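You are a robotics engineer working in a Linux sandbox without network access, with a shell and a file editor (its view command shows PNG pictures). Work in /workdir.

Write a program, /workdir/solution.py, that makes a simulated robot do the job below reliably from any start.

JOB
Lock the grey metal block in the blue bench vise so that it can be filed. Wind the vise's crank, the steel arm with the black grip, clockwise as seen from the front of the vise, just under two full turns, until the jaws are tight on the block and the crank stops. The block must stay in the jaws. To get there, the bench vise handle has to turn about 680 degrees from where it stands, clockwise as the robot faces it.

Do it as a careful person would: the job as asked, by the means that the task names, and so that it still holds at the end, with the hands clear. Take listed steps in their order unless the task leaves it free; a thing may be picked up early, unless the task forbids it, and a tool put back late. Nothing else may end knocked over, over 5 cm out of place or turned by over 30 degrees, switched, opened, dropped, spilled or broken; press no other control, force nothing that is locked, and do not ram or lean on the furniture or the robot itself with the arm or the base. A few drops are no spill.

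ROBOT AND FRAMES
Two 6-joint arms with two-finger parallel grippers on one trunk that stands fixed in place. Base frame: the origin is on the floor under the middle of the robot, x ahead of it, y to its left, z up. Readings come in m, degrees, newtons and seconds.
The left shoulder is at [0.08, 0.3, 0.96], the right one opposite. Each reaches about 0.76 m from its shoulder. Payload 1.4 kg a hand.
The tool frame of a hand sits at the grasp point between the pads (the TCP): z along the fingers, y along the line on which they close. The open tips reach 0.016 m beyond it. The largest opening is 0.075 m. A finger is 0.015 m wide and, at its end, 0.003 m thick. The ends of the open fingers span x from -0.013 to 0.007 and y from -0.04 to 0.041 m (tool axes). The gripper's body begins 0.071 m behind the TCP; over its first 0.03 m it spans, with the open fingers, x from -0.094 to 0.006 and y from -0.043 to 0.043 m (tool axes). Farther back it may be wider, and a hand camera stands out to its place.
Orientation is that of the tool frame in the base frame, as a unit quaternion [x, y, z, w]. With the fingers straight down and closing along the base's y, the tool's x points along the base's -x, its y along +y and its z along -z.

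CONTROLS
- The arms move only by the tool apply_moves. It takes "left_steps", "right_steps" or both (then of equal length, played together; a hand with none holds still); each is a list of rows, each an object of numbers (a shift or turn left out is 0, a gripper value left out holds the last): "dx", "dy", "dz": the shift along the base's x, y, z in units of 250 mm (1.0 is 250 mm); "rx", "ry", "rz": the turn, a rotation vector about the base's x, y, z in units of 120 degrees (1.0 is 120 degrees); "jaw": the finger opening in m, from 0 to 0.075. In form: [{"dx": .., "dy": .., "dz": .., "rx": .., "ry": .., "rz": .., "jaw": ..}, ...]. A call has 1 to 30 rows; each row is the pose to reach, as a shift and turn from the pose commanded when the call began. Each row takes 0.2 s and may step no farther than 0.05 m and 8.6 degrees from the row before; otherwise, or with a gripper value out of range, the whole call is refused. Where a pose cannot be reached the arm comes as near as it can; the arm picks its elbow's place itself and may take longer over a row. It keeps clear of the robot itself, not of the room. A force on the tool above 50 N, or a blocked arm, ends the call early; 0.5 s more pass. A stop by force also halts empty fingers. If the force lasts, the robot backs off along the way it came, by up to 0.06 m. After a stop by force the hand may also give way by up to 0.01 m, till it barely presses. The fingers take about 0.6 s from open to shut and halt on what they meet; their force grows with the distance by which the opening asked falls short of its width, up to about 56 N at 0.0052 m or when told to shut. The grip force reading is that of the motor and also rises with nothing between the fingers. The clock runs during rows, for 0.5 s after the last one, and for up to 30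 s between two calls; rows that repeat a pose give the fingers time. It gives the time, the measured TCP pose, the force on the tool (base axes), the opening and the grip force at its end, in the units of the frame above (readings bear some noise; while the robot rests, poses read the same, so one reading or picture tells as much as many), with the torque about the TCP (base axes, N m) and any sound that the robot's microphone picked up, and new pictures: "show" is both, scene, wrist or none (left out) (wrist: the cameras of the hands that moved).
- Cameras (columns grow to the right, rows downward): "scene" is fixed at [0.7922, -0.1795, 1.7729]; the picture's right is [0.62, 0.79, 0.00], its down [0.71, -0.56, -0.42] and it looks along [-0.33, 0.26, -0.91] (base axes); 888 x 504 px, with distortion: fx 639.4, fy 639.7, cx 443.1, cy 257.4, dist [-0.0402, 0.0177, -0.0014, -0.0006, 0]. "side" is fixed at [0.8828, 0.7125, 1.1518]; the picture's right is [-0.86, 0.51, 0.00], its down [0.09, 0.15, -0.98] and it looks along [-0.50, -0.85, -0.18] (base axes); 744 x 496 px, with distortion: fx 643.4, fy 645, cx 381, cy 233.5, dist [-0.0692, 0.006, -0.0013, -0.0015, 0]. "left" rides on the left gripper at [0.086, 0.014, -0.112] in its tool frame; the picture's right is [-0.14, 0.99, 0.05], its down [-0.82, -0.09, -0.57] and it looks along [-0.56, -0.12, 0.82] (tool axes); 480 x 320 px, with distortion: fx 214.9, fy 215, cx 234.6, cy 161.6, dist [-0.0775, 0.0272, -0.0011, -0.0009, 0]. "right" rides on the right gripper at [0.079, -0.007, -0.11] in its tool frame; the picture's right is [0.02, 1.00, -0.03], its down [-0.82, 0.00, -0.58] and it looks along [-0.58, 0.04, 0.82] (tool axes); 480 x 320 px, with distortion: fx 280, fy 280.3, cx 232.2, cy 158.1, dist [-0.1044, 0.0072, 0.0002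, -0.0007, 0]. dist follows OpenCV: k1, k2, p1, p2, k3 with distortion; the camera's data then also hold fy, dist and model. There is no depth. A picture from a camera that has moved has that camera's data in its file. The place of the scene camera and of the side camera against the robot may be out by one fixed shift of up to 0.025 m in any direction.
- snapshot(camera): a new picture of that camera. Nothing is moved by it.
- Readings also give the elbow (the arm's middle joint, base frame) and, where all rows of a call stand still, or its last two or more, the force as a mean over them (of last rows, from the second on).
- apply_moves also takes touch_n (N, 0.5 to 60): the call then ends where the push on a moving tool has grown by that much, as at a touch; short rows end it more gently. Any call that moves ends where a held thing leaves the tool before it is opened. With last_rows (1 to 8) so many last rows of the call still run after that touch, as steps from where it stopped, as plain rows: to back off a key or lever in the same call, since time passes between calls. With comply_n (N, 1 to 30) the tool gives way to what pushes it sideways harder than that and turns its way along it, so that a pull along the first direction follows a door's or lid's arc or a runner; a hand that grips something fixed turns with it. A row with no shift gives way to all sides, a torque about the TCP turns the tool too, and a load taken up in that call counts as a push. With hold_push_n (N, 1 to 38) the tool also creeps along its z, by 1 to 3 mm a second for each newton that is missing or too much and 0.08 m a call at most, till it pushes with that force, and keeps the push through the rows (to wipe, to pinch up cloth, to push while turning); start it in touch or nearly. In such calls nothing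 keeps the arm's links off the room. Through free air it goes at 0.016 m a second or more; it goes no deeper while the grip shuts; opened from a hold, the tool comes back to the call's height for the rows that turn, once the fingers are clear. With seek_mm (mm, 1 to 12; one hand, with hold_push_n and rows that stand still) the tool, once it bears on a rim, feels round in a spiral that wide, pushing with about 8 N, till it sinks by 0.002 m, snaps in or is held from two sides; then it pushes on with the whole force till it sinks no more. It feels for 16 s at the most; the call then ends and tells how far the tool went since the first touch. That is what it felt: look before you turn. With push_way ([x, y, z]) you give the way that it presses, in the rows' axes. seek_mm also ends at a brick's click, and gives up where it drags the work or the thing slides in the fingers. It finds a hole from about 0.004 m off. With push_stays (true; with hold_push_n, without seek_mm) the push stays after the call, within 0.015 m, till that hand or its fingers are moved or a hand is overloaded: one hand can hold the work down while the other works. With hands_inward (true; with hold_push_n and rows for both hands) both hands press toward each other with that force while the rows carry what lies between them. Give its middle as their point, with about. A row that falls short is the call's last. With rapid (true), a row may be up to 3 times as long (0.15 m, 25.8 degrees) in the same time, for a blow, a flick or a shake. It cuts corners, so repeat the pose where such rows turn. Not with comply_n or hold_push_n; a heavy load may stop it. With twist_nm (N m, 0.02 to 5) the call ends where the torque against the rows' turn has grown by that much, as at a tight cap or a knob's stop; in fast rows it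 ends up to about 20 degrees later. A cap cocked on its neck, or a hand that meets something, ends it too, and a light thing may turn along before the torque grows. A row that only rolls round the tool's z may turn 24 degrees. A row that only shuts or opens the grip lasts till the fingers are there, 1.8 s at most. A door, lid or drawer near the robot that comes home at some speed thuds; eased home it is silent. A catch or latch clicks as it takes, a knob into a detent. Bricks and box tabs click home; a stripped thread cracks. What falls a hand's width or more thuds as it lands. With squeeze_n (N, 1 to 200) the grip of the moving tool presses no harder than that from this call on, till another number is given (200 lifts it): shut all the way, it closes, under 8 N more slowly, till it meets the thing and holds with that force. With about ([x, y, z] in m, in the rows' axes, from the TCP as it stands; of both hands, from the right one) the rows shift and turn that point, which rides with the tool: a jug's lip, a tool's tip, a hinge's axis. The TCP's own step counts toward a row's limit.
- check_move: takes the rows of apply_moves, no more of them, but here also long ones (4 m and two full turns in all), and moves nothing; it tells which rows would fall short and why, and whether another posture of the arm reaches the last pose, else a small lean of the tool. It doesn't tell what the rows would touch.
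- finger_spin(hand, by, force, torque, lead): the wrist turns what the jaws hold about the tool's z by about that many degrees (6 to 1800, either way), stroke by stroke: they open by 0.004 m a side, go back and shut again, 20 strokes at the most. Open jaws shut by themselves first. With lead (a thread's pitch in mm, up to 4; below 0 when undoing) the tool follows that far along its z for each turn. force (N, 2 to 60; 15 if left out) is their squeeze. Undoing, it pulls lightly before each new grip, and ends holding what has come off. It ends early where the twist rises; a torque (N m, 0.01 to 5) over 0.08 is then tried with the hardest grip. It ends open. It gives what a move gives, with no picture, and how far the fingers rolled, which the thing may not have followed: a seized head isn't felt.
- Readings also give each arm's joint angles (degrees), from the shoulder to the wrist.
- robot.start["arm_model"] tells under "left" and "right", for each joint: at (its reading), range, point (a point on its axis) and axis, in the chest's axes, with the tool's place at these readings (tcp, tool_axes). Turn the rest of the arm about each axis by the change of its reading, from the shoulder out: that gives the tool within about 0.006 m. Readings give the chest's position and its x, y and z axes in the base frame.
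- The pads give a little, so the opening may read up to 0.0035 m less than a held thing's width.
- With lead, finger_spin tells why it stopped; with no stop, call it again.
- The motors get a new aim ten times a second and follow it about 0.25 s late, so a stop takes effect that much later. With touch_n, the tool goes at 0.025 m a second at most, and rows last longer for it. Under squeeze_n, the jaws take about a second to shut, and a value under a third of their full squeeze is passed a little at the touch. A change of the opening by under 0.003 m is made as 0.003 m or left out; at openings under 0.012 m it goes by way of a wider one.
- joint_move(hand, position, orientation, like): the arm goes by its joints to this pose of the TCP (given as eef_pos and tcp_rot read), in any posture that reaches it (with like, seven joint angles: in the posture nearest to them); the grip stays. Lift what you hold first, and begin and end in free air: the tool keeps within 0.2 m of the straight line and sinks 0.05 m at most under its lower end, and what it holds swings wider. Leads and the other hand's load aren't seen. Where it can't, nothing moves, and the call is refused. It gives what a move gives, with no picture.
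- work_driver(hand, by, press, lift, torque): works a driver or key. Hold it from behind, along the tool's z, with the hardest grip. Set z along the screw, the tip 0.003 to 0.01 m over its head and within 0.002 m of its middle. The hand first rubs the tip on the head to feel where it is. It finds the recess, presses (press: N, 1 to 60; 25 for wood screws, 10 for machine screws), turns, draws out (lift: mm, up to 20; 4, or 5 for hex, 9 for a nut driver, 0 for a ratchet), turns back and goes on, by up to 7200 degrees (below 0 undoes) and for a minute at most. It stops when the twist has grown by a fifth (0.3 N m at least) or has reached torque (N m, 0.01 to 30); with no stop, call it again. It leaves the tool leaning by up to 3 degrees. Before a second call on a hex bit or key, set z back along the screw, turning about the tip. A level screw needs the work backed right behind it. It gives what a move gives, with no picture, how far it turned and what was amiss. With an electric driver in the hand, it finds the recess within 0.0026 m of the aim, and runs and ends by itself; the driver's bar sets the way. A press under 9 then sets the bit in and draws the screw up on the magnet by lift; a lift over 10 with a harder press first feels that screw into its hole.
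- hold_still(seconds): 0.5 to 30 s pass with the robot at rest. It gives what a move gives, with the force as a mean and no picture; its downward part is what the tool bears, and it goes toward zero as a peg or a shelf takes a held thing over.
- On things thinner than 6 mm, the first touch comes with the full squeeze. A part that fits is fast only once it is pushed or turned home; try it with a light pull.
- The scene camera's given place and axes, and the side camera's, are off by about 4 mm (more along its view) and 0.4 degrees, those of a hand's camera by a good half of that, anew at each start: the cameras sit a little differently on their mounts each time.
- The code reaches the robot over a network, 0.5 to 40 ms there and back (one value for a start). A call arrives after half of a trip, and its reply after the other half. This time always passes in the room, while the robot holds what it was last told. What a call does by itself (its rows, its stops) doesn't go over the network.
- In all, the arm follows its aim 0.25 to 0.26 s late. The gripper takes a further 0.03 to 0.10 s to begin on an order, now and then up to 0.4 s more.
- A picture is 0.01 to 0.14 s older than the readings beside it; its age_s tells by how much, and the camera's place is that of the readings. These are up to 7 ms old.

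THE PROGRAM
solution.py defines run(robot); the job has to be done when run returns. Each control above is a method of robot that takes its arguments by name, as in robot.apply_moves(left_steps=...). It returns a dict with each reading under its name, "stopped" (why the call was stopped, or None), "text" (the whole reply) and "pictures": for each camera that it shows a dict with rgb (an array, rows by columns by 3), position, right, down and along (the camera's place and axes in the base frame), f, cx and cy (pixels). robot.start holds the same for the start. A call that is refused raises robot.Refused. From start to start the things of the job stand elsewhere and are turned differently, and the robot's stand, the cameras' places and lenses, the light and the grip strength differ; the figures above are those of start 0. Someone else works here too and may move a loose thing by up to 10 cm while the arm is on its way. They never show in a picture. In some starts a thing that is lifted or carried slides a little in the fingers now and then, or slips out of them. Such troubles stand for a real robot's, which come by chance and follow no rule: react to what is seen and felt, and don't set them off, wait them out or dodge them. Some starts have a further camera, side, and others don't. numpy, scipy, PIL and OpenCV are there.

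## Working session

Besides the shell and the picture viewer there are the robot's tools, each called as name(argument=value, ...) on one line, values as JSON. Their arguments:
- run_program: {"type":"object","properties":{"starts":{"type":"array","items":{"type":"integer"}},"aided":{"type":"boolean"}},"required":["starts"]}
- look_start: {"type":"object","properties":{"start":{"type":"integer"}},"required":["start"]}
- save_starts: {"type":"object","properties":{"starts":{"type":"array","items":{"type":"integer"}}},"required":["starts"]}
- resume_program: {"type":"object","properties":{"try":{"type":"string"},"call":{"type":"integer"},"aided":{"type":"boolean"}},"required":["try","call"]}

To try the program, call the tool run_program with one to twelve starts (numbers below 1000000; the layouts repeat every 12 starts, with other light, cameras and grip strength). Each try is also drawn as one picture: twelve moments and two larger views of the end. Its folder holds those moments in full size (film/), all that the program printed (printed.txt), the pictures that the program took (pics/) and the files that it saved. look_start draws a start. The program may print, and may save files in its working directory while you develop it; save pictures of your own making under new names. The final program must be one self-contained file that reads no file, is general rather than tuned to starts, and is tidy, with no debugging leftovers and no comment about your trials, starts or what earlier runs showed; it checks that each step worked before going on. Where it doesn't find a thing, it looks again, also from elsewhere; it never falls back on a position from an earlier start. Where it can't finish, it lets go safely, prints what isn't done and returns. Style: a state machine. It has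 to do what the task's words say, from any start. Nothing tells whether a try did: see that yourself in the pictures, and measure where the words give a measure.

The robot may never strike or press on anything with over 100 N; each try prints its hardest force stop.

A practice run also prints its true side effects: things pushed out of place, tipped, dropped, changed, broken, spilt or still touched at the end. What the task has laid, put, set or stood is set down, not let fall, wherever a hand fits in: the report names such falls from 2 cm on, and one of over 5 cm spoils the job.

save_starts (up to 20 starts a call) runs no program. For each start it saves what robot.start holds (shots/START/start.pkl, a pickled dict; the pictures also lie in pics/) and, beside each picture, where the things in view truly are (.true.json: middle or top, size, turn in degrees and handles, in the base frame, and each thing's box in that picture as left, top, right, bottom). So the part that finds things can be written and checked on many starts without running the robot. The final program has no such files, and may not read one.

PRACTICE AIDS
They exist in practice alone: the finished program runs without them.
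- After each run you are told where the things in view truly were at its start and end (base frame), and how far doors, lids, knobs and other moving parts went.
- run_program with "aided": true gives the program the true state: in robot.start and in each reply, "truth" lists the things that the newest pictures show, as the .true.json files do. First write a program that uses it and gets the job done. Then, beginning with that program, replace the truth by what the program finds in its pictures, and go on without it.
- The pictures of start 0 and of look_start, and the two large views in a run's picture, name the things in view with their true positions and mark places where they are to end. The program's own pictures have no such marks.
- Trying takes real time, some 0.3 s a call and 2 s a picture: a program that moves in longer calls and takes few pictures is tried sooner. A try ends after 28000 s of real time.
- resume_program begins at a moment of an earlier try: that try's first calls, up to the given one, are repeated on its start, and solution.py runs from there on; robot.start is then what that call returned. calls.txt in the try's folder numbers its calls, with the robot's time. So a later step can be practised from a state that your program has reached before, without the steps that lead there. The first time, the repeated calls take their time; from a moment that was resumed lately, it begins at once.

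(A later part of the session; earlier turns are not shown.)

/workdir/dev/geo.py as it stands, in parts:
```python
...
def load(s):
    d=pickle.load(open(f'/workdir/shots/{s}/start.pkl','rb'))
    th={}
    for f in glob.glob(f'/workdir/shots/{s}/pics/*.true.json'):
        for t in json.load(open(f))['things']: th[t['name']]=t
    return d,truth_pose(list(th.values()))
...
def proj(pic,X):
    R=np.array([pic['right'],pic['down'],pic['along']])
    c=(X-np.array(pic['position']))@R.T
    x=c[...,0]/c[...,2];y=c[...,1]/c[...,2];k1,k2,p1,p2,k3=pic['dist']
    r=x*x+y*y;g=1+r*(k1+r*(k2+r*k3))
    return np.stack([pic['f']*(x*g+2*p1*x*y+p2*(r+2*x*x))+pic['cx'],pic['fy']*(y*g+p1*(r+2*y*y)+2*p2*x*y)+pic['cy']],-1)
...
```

View /workdir/m.png

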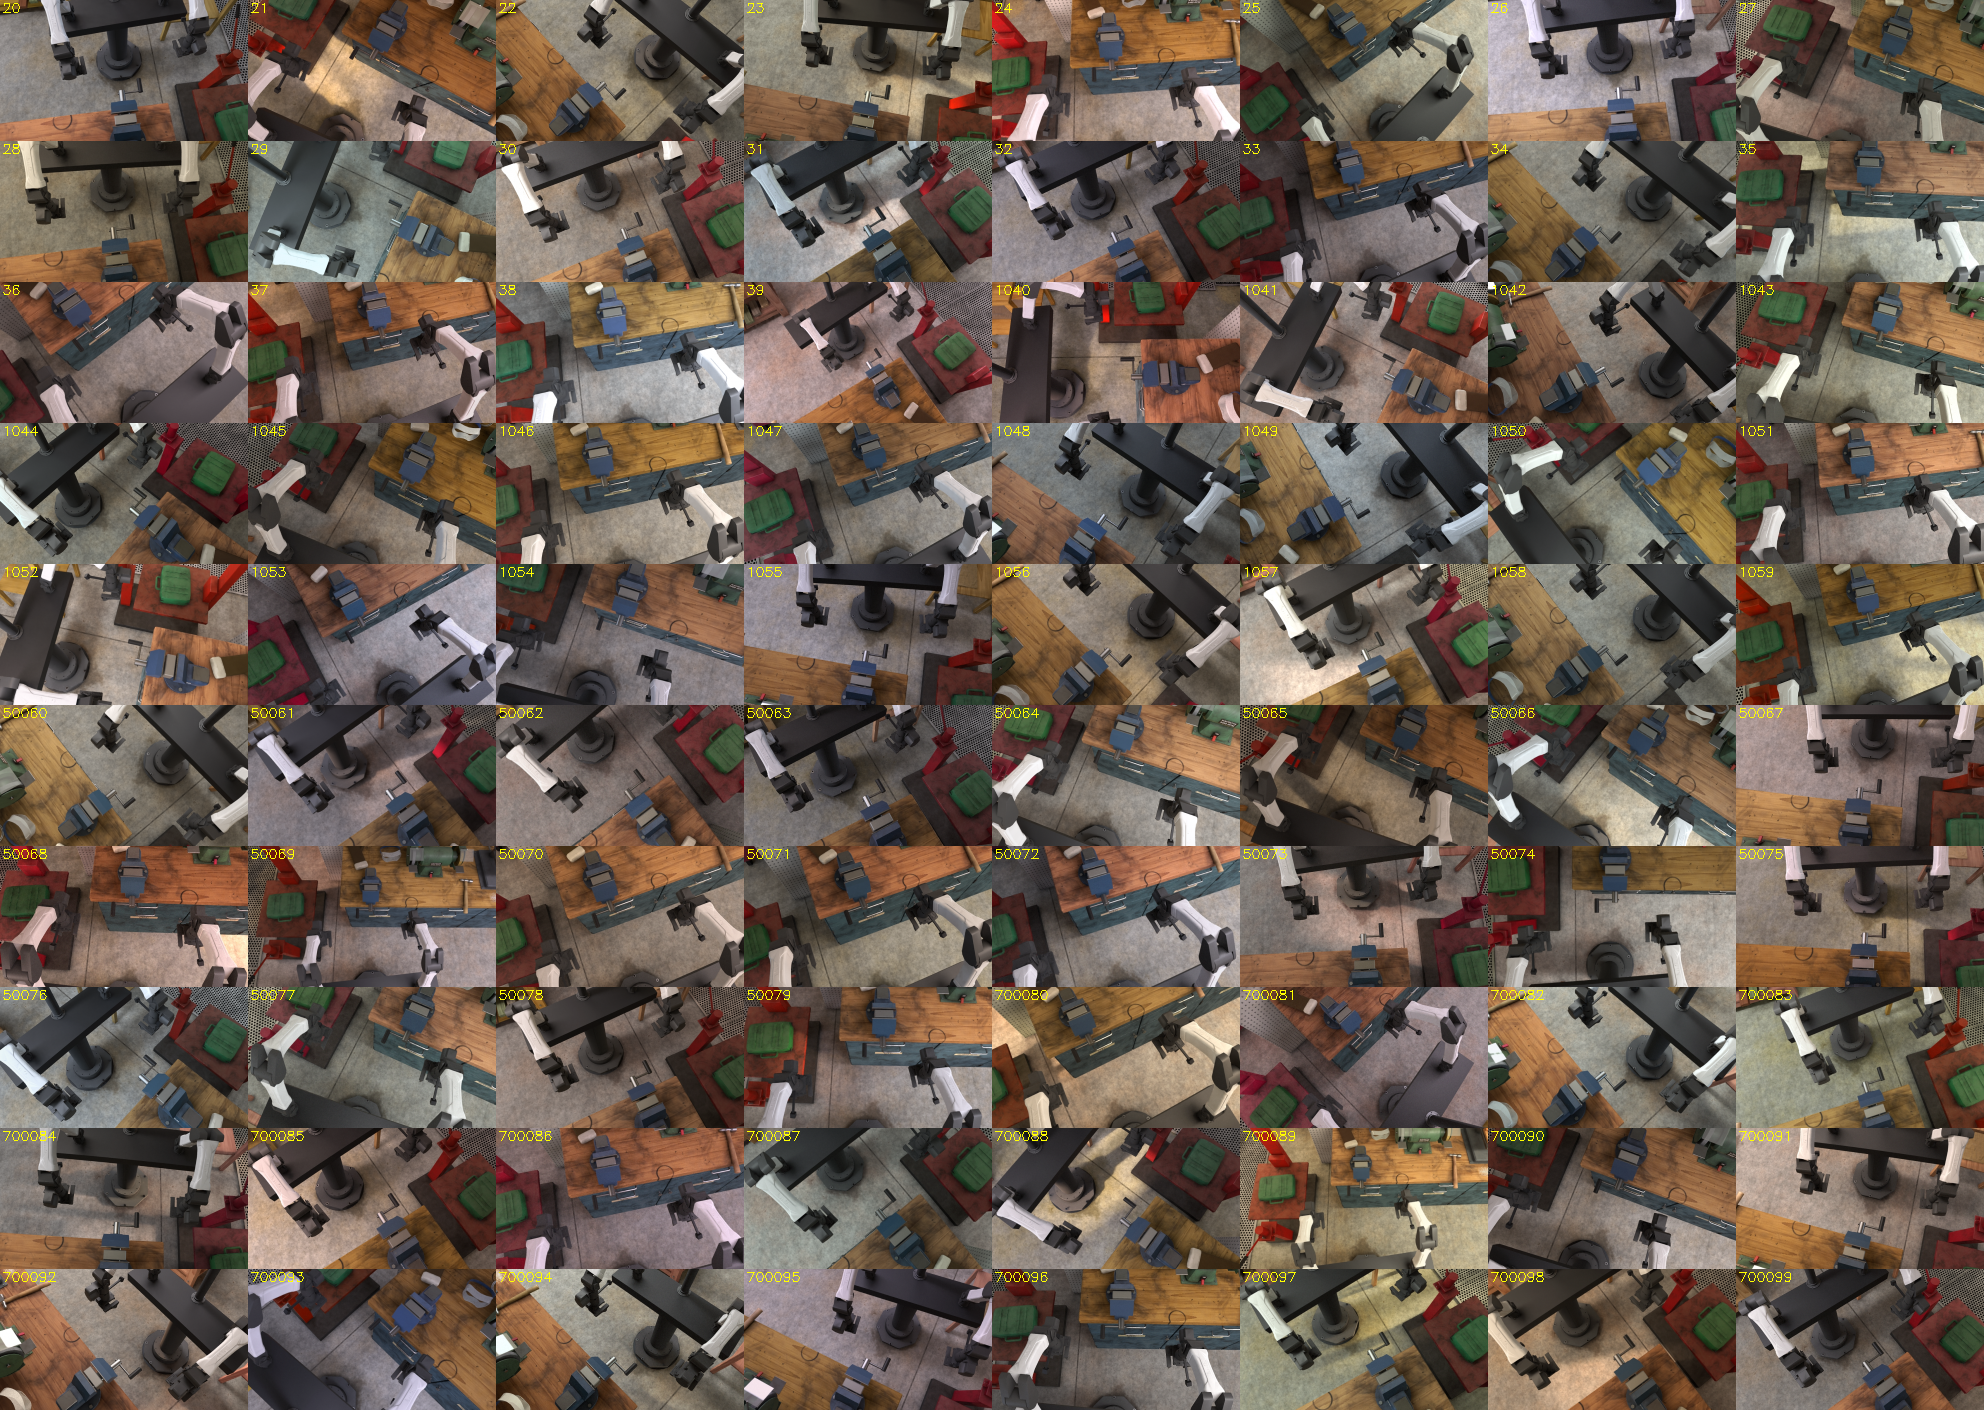

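```bash
cd /workdir/dev; cat > vision.py <<'E'
"""Lock the block in the bench vise by winding the crank clockwise until it stops.

The vise is found by matching a solid model of it to the edges in the pictures: roughly with a
fixed camera, then closely with the camera of the working hand. The crank's grip does not spin on
its arm, so the hand holds it end-on and rolls with it, half a turn at a time, and takes it anew
between these strokes. Lengths are in metres, angles in degrees unless a name says otherwise.
"""
import itertools
from enum import Enum, auto
from functools import lru_cache
from typing import NamedTuple

import cv2
import numpy as np
from scipy.spatial import ConvexHull
from scipy.spatial.transform import Rotation

X, Y, Z = np.eye(3)

# The vise's own frame sits where the screw leaves the front jaw: x along the screw, z up.
CRANK_RADIUS = 0.090
GRIP_MIDDLE = -0.066
SCREW_PITCH = 0.006
GRIP = ("grip",)
CRANK = GRIP + ("bar",)
FRONT_JAW = ("hub", "front jaw", "front plate", "slide")
REAR_JAW = ("rear jaw", "rear plate", "body", "anvil", "foot")
BLOCK = ("block",)
CASTING = FRONT_JAW + REAR_JAW + BLOCK
WORKSPACE = np.array([[0.42, -0.45, 0.80], [0.90, 0.45, 1.12]])


# ------------------------------------------------------------------------------------- geometry

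def turn(vector):
    """Rotation matrix of a rotation vector in degrees."""
    return Rotation.from_rotvec(vector, degrees=True).as_matrix()


def turn_between(start, end):
    """Rotation vector in degrees, in base axes, that takes one orientation to another."""
    return Rotation.from_matrix(end @ start.T).as_rotvec(degrees=True)


def unit(vectors):
    return vectors / (np.linalg.norm(vectors, axis=-1, keepdims=True) + 1e-12)


def nearest_angle(angle, reference):
    """The angle, give or take whole turns, that lies nearest to the reference."""
    return reference + (angle - reference + 180.0) % 360.0 - 180.0


def span(reach, step):
    """Evenly spaced values from -reach to reach."""
    return np.linspace(-reach, reach, 2 * int(np.ceil(reach / step)) + 1)


def grid(*values):
    return np.stack(np.meshgrid(*values), axis=-1).reshape(-1, len(values))


# --------------------------------------------------------------------------- model of the vise

class Solid:
    """A convex solid, given by its corners."""

    def __init__(self, corners):
        hull = ConvexHull(corners)
        face, corner = np.nonzero(hull.neighbors > np.arange(hull.nsimplex)[:, None])
        self.normals, self.offsets = hull.equations[:, :3], hull.equations[:, 3]
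        self.sides = face, hull.neighbors[face, corner]
        self.starts = corners[hull.simplices[face, (corner + 1) % 3]]
        self.ends = corners[hull.simplices[face, (corner + 2) % 3]]
        self.sharp = (self.normals[self.sides[0]] * self.normals[self.sides[1]]).sum(1) < 0.6

    def edges(self, eye, spacing_rad):
        """Points and directions along the outline and the creases, evenly spaced as seen."""
        facing = self.normals @ eye + self.offsets > 0
        one, other = facing[self.sides[0]], facing[self.sides[1]]
        shown = (one != other) | (one & other & self.sharp)
        starts, ends = self.starts[shown], self.ends[shown]
        lengths = np.linalg.norm(unit(ends - eye) - unit(starts - eye), axis=1)
        totals = np.cumsum(lengths)
        marks = np.arange(spacing_rad / 2, lengths.sum(), spacing_rad)
        edge = np.searchsorted(totals, marks)
        along = (ends - starts)[edge]
        share = (totals[edge] - marks) / lengths[edge]
        return starts[edge] + along * share[:, None], unit(along)

    def hides(self, eye, points):
        """Which of the points lie in or behind this solid."""
        near = points @ self.normals.T + self.offsets + 4e-4
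        far = self.normals @ eye + self.offsets + 4e-4
        crossing = near / (near - far + 1e-15)
        enters = np.where(near > far, crossing, 0).max(axis=1, initial=0)
        leaves = np.where(near < far, crossing, 1).min(axis=1, initial=1)
        return enters < leaves


def prism(profile, half_width):
    """A profile in x and z, drawn out along y."""
    return Solid(np.array([(x, y, z) for x, z in profile for y in (-half_width, half_width)]))


def box(xs, half_width, zs, rounding=0.0):
    corners = grid(xs, (-half_width, half_width), zs)
    if not rounding:
        return Solid(corners)
    octant = unit(np.array([d for d in itertools.product(range(4), repeat=3) if sum(d) == 3]))
    outward = np.sign(corners - corners.mean(axis=0))[:, None]
    return Solid((corners[:, None] + outward * (octant - 1) * rounding).reshape(-1, 3))


def rod(start, end, radius):
    one, other = np.linalg.svd([end - start])[2][1:]
    around = np.linspace(0, 2 * np.pi, 28, endpoint=False)
    ring = radius * (np.outer(np.cos(around), one) + np.outer(np.sin(around), other))
    return Solid(np.vstack([start + ring, end + ring]))


@lru_cache(maxsize=256)
def crank_parts(angle):
    out = turn(X * angle) @ Y
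    end = out * CRANK_RADIUS + X * GRIP_MIDDLE
    return {"grip": rod(end - X * 0.0345, end + X * 0.0345, 0.011),
            "bar": rod(out * -0.021 - X * 0.036, out * CRANK_RADIUS - X * 0.036, 0.005)}


@lru_cache(maxsize=64)
def casting_parts(travel):
    """All but the crank, after the front jaw has closed by `travel` and pushed the block along."""
    rear = 0.118 - travel
    block = max(0.075 - travel, 0.067)
    return {
        "hub": rod(X * -0.0505, X * 0.006, 0.015),
        "front jaw": prism([(0.0075, 0.0305), (0.062, 0.0305), (0.062, 0.0858), (0.0365, 0.0858)],
                           0.0553),
        "front plate": box((0.062, 0.0665), 0.058, (0.058, 0.086)),
        "slide": box((0.004, 0.066), 0.0375, (-0.029, 0.034), rounding=0.015),
        "block": box((block, block + 0.040), 0.045, (0.020, 0.080)),
        "rear plate": box((rear, rear + 0.0045), 0.058, (0.058, 0.086)),
        "rear jaw": prism([(rear + 0.0045, 0.0305), (rear + 0.065, 0.0305),
                           (rear + 0.0305, 0.0858), (rear + 0.0045, 0.0858)], 0.0553),
        "body": box((rear, rear + 0.168), 0.041, (-0.055, 0.031), rounding=0.025),
        "anvil": box((rear + 0.087, rear + 0.155), 0.030, (0.030, 0.0425)),
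        "foot": rod(X * (rear + 0.0655) - Z * 0.070, X * (rear + 0.0655) - Z * 0.0495, 0.085),
    }


class Vise(NamedTuple):
    """Where the vise stands and how far it is wound.

    The crank's angle is 0 when it points to the left of someone facing the vise and grows
    clockwise. `match` tells how well a picture bore this place out, from 0 to 1.
    """
    origin: np.ndarray
    axes: np.ndarray
    angle: float = 0.0
    travel: float = 0.0
    match: float = 0.0

    @property
    def crank_axes(self):
        """Columns: along the screw, out along the crank's arm, and the way that the grip goes."""
        return self.axes @ turn(X * self.angle)

    @property
    def grip(self):
        return self.origin + self.crank_axes @ (GRIP_MIDDLE, CRANK_RADIUS, 0.0)

    def wound_to(self, angle):
        advance = (angle - self.angle) / 360.0 * SCREW_PITCH
        return self._replace(origin=self.origin + self.axes[:, 0] * advance, angle=angle,
                             travel=self.travel + advance)

    def angle_of(self, point):
        """The angle, nearest to the present one, at which the crank points at a point."""
        _, left, up = self.axes.T @ (point - self.origin)
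        return nearest_angle(np.degrees(np.arctan2(up, left)), self.angle)


# --------------------------------------------------------------------------------------- vision

def look_up(image, pixels):
    """Image values at arrays of pixel positions; zero outside the picture."""
    rows = pixels.reshape(-1, pixels.shape[-2], 2).astype(np.float32)
    values = [cv2.remap(image, rows[i:i + 30000], None, cv2.INTER_LINEAR)
              for i in range(0, len(rows), 30000)]
    return np.concatenate(values).reshape(pixels.shape[:-1] + image.shape[2:])


def best_apart(candidates, distance, count):
    """The best matching candidates, no two of them nearer to each other than `distance`."""
    kept = []
    for vise in sorted(candidates, key=lambda each: -each.match):
        if all(np.linalg.norm(vise.origin - other.origin) > distance for other in kept):
            kept.append(vise)
        if len(kept) == count:
            break
    return kept


def best_of(candidates):
    return max(candidates, key=lambda each: each.match, default=None)


class View:
    """One picture, and the matching of the vise's model to its edges."""

    def __init__(self, picture):
        self.picture = picture
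        self.eye = np.array(picture["position"], float)
        self.axes = np.column_stack([picture["right"], picture["down"], picture["along"]])
        self.focal = float(picture["f"])
        self.tones = np.sqrt(np.asarray(picture["rgb"], np.float32) + 4)
        self.size = np.array(self.tones.shape[1::-1])
        self.fine, self.coarse = self._gradients(0.9), self._gradients(1.8)

    def _gradients(self, blur):
        smooth = cv2.GaussianBlur(self.tones, (0, 0), blur)
        dx = cv2.Sobel(smooth, cv2.CV_32F, 1, 0, scale=blur / 8)
        dy = cv2.Sobel(smooth, cv2.CV_32F, 0, 1, scale=blur / 8)
        return np.dstack([(dx * dx).sum(axis=2), (dx * dy).sum(axis=2), (dy * dy).sum(axis=2)])

    def project(self, points):
        local = (points - self.eye) @ self.axes
        depth = np.maximum(local[..., 2], 1e-3)
        x, y = local[..., 0] / depth, local[..., 1] / depth
        k1, k2, p1, p2, k3 = self.picture.get("dist", np.zeros(5))
        r2 = np.minimum(x * x + y * y, 2.5)
        gain = 1 + r2 * (k1 + r2 * (k2 + r2 * k3)) + 2 * (p1 * y + p2 * x)
        column = self.focal * (x * gain + p2 * r2) + self.picture["cx"]
        row = self.picture.get("fy", self.focal) * (y * gain + p1 * r2) + self.picture["cy"]
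        return np.stack([column, row], axis=-1)

    def outline(self, vise, names, spacing=2.0):
        """Unhidden edge points of the named parts, their normals in the picture, and which of
        them belong to the crank."""
        eye = vise.axes.T @ (self.eye - vise.origin)
        parts = dict(casting_parts(vise.travel))
        if "grip" in names:
            parts.update(crank_parts(vise.angle))
        edges = [parts[name].edges(eye, spacing / self.focal) for name in names]
        points, directions = (np.vstack(column) for column in zip(*edges))
        on_crank = np.repeat([name in CRANK for name in names], [len(each) for each, _ in edges])
        shown = ~np.any([solid.hides(eye, points) for solid in parts.values()], axis=0)
        points = points[shown] @ vise.axes.T + vise.origin
        ahead = points + 1e-4 * directions[shown] @ vise.axes.T
        normals = unit(self.project(ahead) - self.project(points))[:, ::-1] * (1, -1)
        return points, normals, on_crank[shown]

    @staticmethod
    def _energy(gradients, pixels, normals):
        """Squared change of colour across and along the edges at these pixels."""
        xx, xy, yy = np.moveaxis(look_up(gradients, pixels), -1, 0)
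        nx, ny = normals[..., 0], normals[..., 1]
        across = xx * nx * nx + 2 * xy * nx * ny + yy * ny * ny
        return across, xx + yy - across

    def _agreement(self, gradients, pixels, normals):
        across, along = self._energy(gradients, pixels, normals)
        return (across - along) / (across + along + 0.06)

    def rated(self, vise, names):
        """The vise with its match: how well the named parts' edges show in the picture."""
        points, normals, _ = self.outline(vise, names)
        if len(points) < 8:
            return vise._replace(match=0.0)
        pixels = self.project(points)
        inside = np.all((pixels > 0) & (pixels < self.size - 1), axis=1).sum()
        total = self._agreement(self.fine, pixels, normals).sum()
        return vise._replace(match=float(total / max(inside, 0.75 * len(points))))

    def scan(self, vise, names, origins, keep=30):
        """The best of many places for the vise, with its orientation kept."""
        points, normals, _ = self.outline(vise, names, spacing=5.0)
        if len(points) < 8:
            return []
        scores = np.concatenate([
            self._agreement(self.coarse, self.project(points + shifts[:, None]), normals).mean(1)
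            for shifts in np.array_split(origins - vise.origin, len(origins) // 500 + 1)])
        return [vise._replace(origin=origins[i], match=scores[i])
                for i in np.argsort(-scores)[:keep]]

    def scan_around(self, vise, names, centre, reach):
        """Scan the places within `reach`, finely across the line of sight to `centre`."""
        distance = np.linalg.norm(centre - self.eye)
        across = span(reach, 2.5 * distance / self.focal)
        shifts = grid(span(reach, 0.045 * distance), across, across)
        return self.scan(vise, names, vise.origin + shifts @ np.linalg.svd([centre - self.eye])[2])

    def _nearest_edges(self, pixels, normals, reach):
        """How far along each normal the nearest clear edge lies, and how much to trust it."""
        steps = span(reach, 0.25)
        probes = pixels[:, None] + normals[:, None] * steps[:, None]
        across, along = self._energy(self.fine, probes, normals[:, None])
        edge = np.sqrt(np.maximum(across - 2 * along, 0))
        peaks = np.zeros_like(edge)
        peaks[:, 1:-1] = (edge[:, 1:-1] >= edge[:, :-2]) & (edge[:, 1:-1] > edge[:, 2:])
        peaks *= np.minimum(edge, 0.8) * np.exp(-(steps / reach) ** 2)
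        mass = (np.abs(steps - steps[peaks.argmax(axis=1), None]) <= 1) * edge ** 4
        offsets = mass @ steps / (mass.sum(axis=1) + 1e-12)
        height = peaks.max(axis=1) ** 2
        return offsets, height / (height + 0.04) / (1 + (2.5 * offsets / reach) ** 2)

    def refine(self, guess, names, slack):
        """Pull the model onto the picture's edges.

        `slack` tells by about how many degrees the guess may be turned about x, y and z.
        """
        stiffness = 3 / np.r_[0.02, 0.02, 0.02, np.radians(slack), 0.1] ** 2
        vise = guess
        for reach in (6, 5, 4, 4, 3, 3, 2, 2):
            points, normals, on_crank = self.outline(vise, names)
            if len(points) < 8:
                break
            pixels = self.project(points)
            offsets, weights = self._nearest_edges(pixels, normals, reach)
            shift = np.column_stack([((self.project(points + 1e-5 * axis) - pixels) * normals).sum(1)
                                     for axis in (X, Y, Z)]) / 1e-5
            spin = np.cross(points - vise.origin, shift)
            wind = spin @ vise.axes[:, 0] * on_crank * (not on_crank.all())
            slopes = np.column_stack([shift, spin, wind])
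            strayed = np.r_[vise.origin - guess.origin,
                            np.radians([*turn_between(guess.axes, vise.axes),
                                        vise.angle - guess.angle])]
            step = np.linalg.solve(slopes.T * weights @ slopes + np.diag(stiffness),
                                   slopes.T * weights @ offsets - stiffness * strayed)
            vise = vise._replace(origin=vise.origin + step[:3],
                                 axes=turn(np.degrees(step[3:6])) @ vise.axes,
                                 angle=vise.angle + np.degrees(step[6]))
        return self.rated(vise, names)

    def _blue_places(self):
        """Points of the workspace that are seen as blue, and the picture's blueness."""
        red, _, blue = np.moveaxis(cv2.GaussianBlur(self.tones, (0, 0), 1.5), -1, 0)
        blueness = np.clip(np.log(blue / red) / 0.15, -1, 1)
        pixels = np.argwhere(blueness[::4, ::4] > 0.35)[:, ::-1] * 4.0
        if not len(pixels):
            return np.empty((0, 3)), blueness
        rays = np.c_[(pixels - (self.picture["cx"], self.picture["cy"])) / self.focal,
                     np.ones(len(pixels))] @ self.axes.T
        places = (self.eye + rays[:, None] * np.geomspace(0.2, 2.0, 48)[:, None]).reshape(-1, 3)
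        low, high = WORKSPACE + (0.05, 0.0, 0.086)
        return places[np.all((places > low) & (places < high), axis=1)], blueness

    def find_vise(self):
        """Search the whole workspace: two blue jaws with a gap between, then their edges."""
        places, blueness = self._blue_places()
        if not len(places):
            return None
        blue = np.vstack([grid((0.05, 0.135), (-0.042, 0.0, 0.042), (0.084,)),
                          grid((0.02,), (-0.042, 0.042), (0.048,))])
        other = np.vstack([grid((0.05,), (-0.07, 0.07), (0.095,)), [(-0.03, 0.0, 0.0)],
                           grid((0.095,), (-0.03, 0.0, 0.03), (0.08,))])
        candidates = []
        for yaw in span(30.0, 5.0):
            axes = turn(Z * yaw)
            origins = places - axes @ (0.05, 0.0, 0.086)
            on, off = (look_up(blueness, self.project(origins[:, None] + spots @ axes.T)).mean(1)
                       for spots in (blue, other))
            origins = origins[np.argsort(off - 2 * on)[:800]]
            for _ in range(8):
                near = np.linalg.norm(origins - origins[0], axis=1) < 0.12
                candidates += self.scan(Vise(origins[0], axes), CASTING, origins[near], keep=5)
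                origins = origins[~near]
                if not len(origins):
                    break
        return best_of(self.refine(vise, CASTING, (0.5, 0.5, 6.0))
                       for vise in best_apart(candidates, 0.02, 5))

    def find_vise_near(self, guess, reach):
        """Match the vise and then its crank, where the camera's own place is a little unsure."""
        sight = unit(guess.origin - self.eye)
        candidates = []
        for roll in (-5.0, 0.0, 5.0):
            rolled = guess._replace(axes=turn(sight * roll) @ guess.axes)
            candidates += best_apart(self.scan_around(rolled, CASTING, guess.origin, reach), 0.01, 2)
        vise = best_of(self.refine(each, CASTING, (5.0,) * 3) for each in candidates)
        if vise is None:
            return None
        cranks = sorted((self.rated(vise._replace(angle=angle), CRANK)
                         for angle in np.arange(-180.0, 180.0, 2.0)), key=lambda each: -each.match)
        return best_of(self.refine(each, CASTING + CRANK, (5.0,) * 3) for each in cranks[:6])

    def find_grip(self, guess, reach):
        """Match the crank's grip alone, from close by."""
        candidates = self.scan_around(guess, GRIP, guess.grip, reach)
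        return best_of(self.refine(each, GRIP, (2.0,) * 3)
                       for each in best_apart(candidates, 0.004, 5))
E
cat > t1.py <<'E'
import os,sys,time
os.environ['OMP_NUM_THREADS']='1';os.environ['OPENBLAS_NUM_THREADS']='1'
from vision import *
from geo import load
np.set_printoptions(suppress=True,precision=0)
c=sys.argv[1]
for s in sorted(int(x) for x in os.listdir('../shots')):
    d,(P,yaw,_)=load(s);t=time.time()
    V=View(d['pictures'][c]);v=V.find_vise()
    e=(v.origin-P)*1000
    print(s,e,'%.0f yaw %.1f match %.2f blk %.2f crank %.2f t %.1f'%(np.linalg.norm(e),turn_between(turn(Z*np.degrees(yaw)),v.axes)[2],v.match,V.rated(v,BLOCK).match,V.rated(v,CRANK).match,time.time()-t),'BAD' if np.linalg.norm(e)>42 else '',flush=True)
E
python3 t1.py scene > t_scene.txt & python3 t1.py side > t_side.txt; wait; paste t_scene.txt t_side.txt | column -t -s$'\t'
```

```text
bash: column: command not found
```

```bash
cd /workdir/dev; for f in t_scene.txt t_side.txt; do echo $f; wc -l < $f; grep BAD $f | head -20; echo lowest; awk '{for(i=1;i<=NF;i++)if($i=="match")print $(i+1),$0}' $f | sort -n | sed -n '1,8p;50p;100p' | cut -d' ' -f2-;  awk '{for(i=1;i<=NF;i++)if($i=="yaw")print $(i+1),$0}' $f | sort -g | sed -n '1,3p;98,100p' | cut -d' ' -f2-; done
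```

```text
t_scene.txt
100
lowest
50066 [-16.  -4.  -6.] 17 yaw -0.0 match 0.59 blk 0.82 crank 0.58 t 1.1 
700089 [ 15.   1. -12.] 19 yaw -0.3 match 0.63 blk 0.87 crank 0.70 t 0.8 
0 [-16.   0.  -2.] 16 yaw -0.4 match 0.64 blk 0.72 crank 0.74 t 1.1 
18 [-16. -15.  -4.] 22 yaw 0.8 match 0.64 blk 0.65 crank 0.65 t 1.0 
700080 [  1. -11.  -8.] 13 yaw -0.3 match 0.64 blk 0.89 crank 0.68 t 0.9 
19 [  3.   9. -11.] 14 yaw 0.2 match 0.65 blk 0.87 crank 0.70 t 1.0 
21 [12.  9. -1.] 15 yaw -0.3 match 0.65 blk 0.85 crank 0.56 t 0.9 
24 [-16.  -3. -12.] 20 yaw 0.1 match 0.65 blk 0.90 crank 0.66 t 1.0 
25 [  4. -23.  -9.] 25 yaw 0.1 match 0.68 blk 0.82 crank 0.72 t 0.9 
700095 [  3.  20. -10.] 22 yaw -0.5 match 0.78 blk 0.80 crank 0.80 t 1.0 
39 [-11.  -5. -11.] 17 yaw -0.9 match 0.69 blk 0.74 crank 0.78 t 0.7 
50067 [-16.  -3.  -8.] 18 yaw -0.8 match 0.70 blk 0.78 crank 0.85 t 1.0 
50069 [ 14.   2. -10.] 17 yaw -0.8 match 0.65 blk 0.85 crank 0.70 t 0.9 
50075 [-16. -12. -14.] 25 yaw 0.6 match 0.72 blk 0.72 crank 0.83 t 1.0 
1054 [-10.  10.  -7.] 16 yaw 0.7 match 0.66 blk 0.89 crank 0.64 t 1.2 
18 [-16. -15.  -4.] 22 yaw 0.8 match 0.64 blk 0.65 crank 0.65 t 1.0 
t_side.txt
100
0 [ -28. -315.   45.] 320 yaw 28.4 match 0.29 blk 0.43 crank 0.13 t 1.8 BAD
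1 [22. 65. -1.] 69 yaw -6.0 match 0.21 blk 0.15 crank 0.02 t 1.4 BAD
3 [ -95. -297.   33.] 313 yaw 28.5 match 0.26 blk 0.08 crank 0.10 t 1.6 BAD
4 [ -12. -373.  113.] 390 yaw -25.1 match 0.19 blk 0.13 crank -0.06 t 1.3 BAD
8 [21. 41. -2.] 46 yaw -2.0 match 0.36 blk 0.39 crank 0.30 t 1.5 BAD
9 [ 64.  94. 116.] 162 yaw 26.0 match 0.22 blk 0.44 crank -0.10 t 1.7 BAD
10 [ -18. -321.   65.] 328 yaw 39.6 match 0.27 blk -0.02 crank -0.07 t 1.5 BAD
15 [ 57. -89. 124.] 163 yaw 36.9 match 0.28 blk 0.03 crank -0.19 t 0.9 BAD
16 [  29. -149.  109.] 186 yaw 23.1 match 0.24 blk 0.20 crank -0.08 t 2.0 BAD
18 [33. 52. 25.] 66 yaw -0.1 match 0.18 blk 0.30 crank 0.28 t 1.5 BAD
19 [-59. -64. -55.] 103 yaw -23.9 match 0.20 blk 0.46 crank 0.16 t 1.8 BAD
24 [ -86. -471.  167.] 507 yaw 27.4 match 0.23 blk 0.12 crank -0.09 t 1.5 BAD
26 [ -97. -261.  123.] 304 yaw 32.5 match 0.25 blk 0.16 crank 0.09 t 1.8 BAD
27 [188. 532. 120.] 577 yaw 37.9 match 0.30 blk -0.22 crank -0.22 t 1.1 BAD
29 [  29. -341.   47.] 345 yaw 36.6 match 0.29 blk 0.11 crank 0.13 t 1.4 BAD
31 [ 7. 89.  8.] 90 yaw -17.6 match 0.18 blk 0.14 crank -0.02 t 1.8 BAD
32 [29. 59.  2.] 65 yaw -19.7 match 0.30 blk 0.31 crank 0.21 t 0.8 BAD
36 [-63. -60. -88.] 124 yaw -31.5 match 0.17 blk 0.54 crank 0.03 t 1.8 BAD
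38 [ -91. -446.   65.] 459 yaw 18.4 match 0.33 blk 0.25 crank 0.10 t 3.3 BAD
39 [ -32. -328.   57.] 335 yaw 37.3 match 0.32 blk -0.03 crank 0.05 t 1.5 BAD
lowest
1057 [ 9. 65. -6.] 65 yaw -15.9 match 0.15 blk 0.10 crank 0.06 t 1.6 BAD
36 [-63. -60. -88.] 124 yaw -31.5 match 0.17 blk 0.54 crank 0.03 t 1.8 BAD
18 [33. 52. 25.] 66 yaw -0.1 match 0.18 blk 0.30 crank 0.28 t 1.5 BAD
31 [ 7. 89.  8.] 90 yaw -17.6 match 0.18 blk 0.14 crank -0.02 t 1.8 BAD
700085 [-11.   7. -59.] 60 yaw -19.3 match 0.18 blk 0.26 crank 0.02 t 1.9 BAD
1040 [-82. -57. -84.] 130 yaw -25.6 match 0.19 blk 0.22 crank 0.14 t 0.9 BAD
4 [ -12. -373.  113.] 390 yaw -25.1 match 0.19 blk 0.13 crank -0.06 t 1.3 BAD
19 [-59. -64. -55.] 103 yaw -23.9 match 0.20 blk 0.46 crank 0.16 t 1.8 BAD
33 [28. 16.  9.] 33 yaw 3.1 match 0.37 blk 0.39 crank 0.48 t 1.3 
50068 [14. -4. -6.] 15 yaw -0.2 match 0.73 blk 0.62 crank 0.86 t 1.7 
36 [-63. -60. -88.] 124 yaw -31.5 match 0.17 blk 0.54 crank 0.03 t 1.8 BAD
1040 [-82. -57. -84.] 130 yaw -25.6 match 0.19 blk 0.22 crank 0.14 t 0.9 BAD
4 [ -12. -373.  113.] 390 yaw -25.1 match 0.19 blk 0.13 crank -0.06 t 1.3 BAD
27 [188. 532. 120.] 577 yaw 37.9 match 0.30 blk -0.22 crank -0.22 t 1.1 BAD
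10 [ -18. -321.   65.] 328 yaw 39.6 match 0.27 blk -0.02 crank -0.07 t 1.5 BAD
1054 [ -79. -314.  124.] 346 yaw 40.1 match 0.29 blk 0.21 crank -0.05 t 2.0 BAD
```

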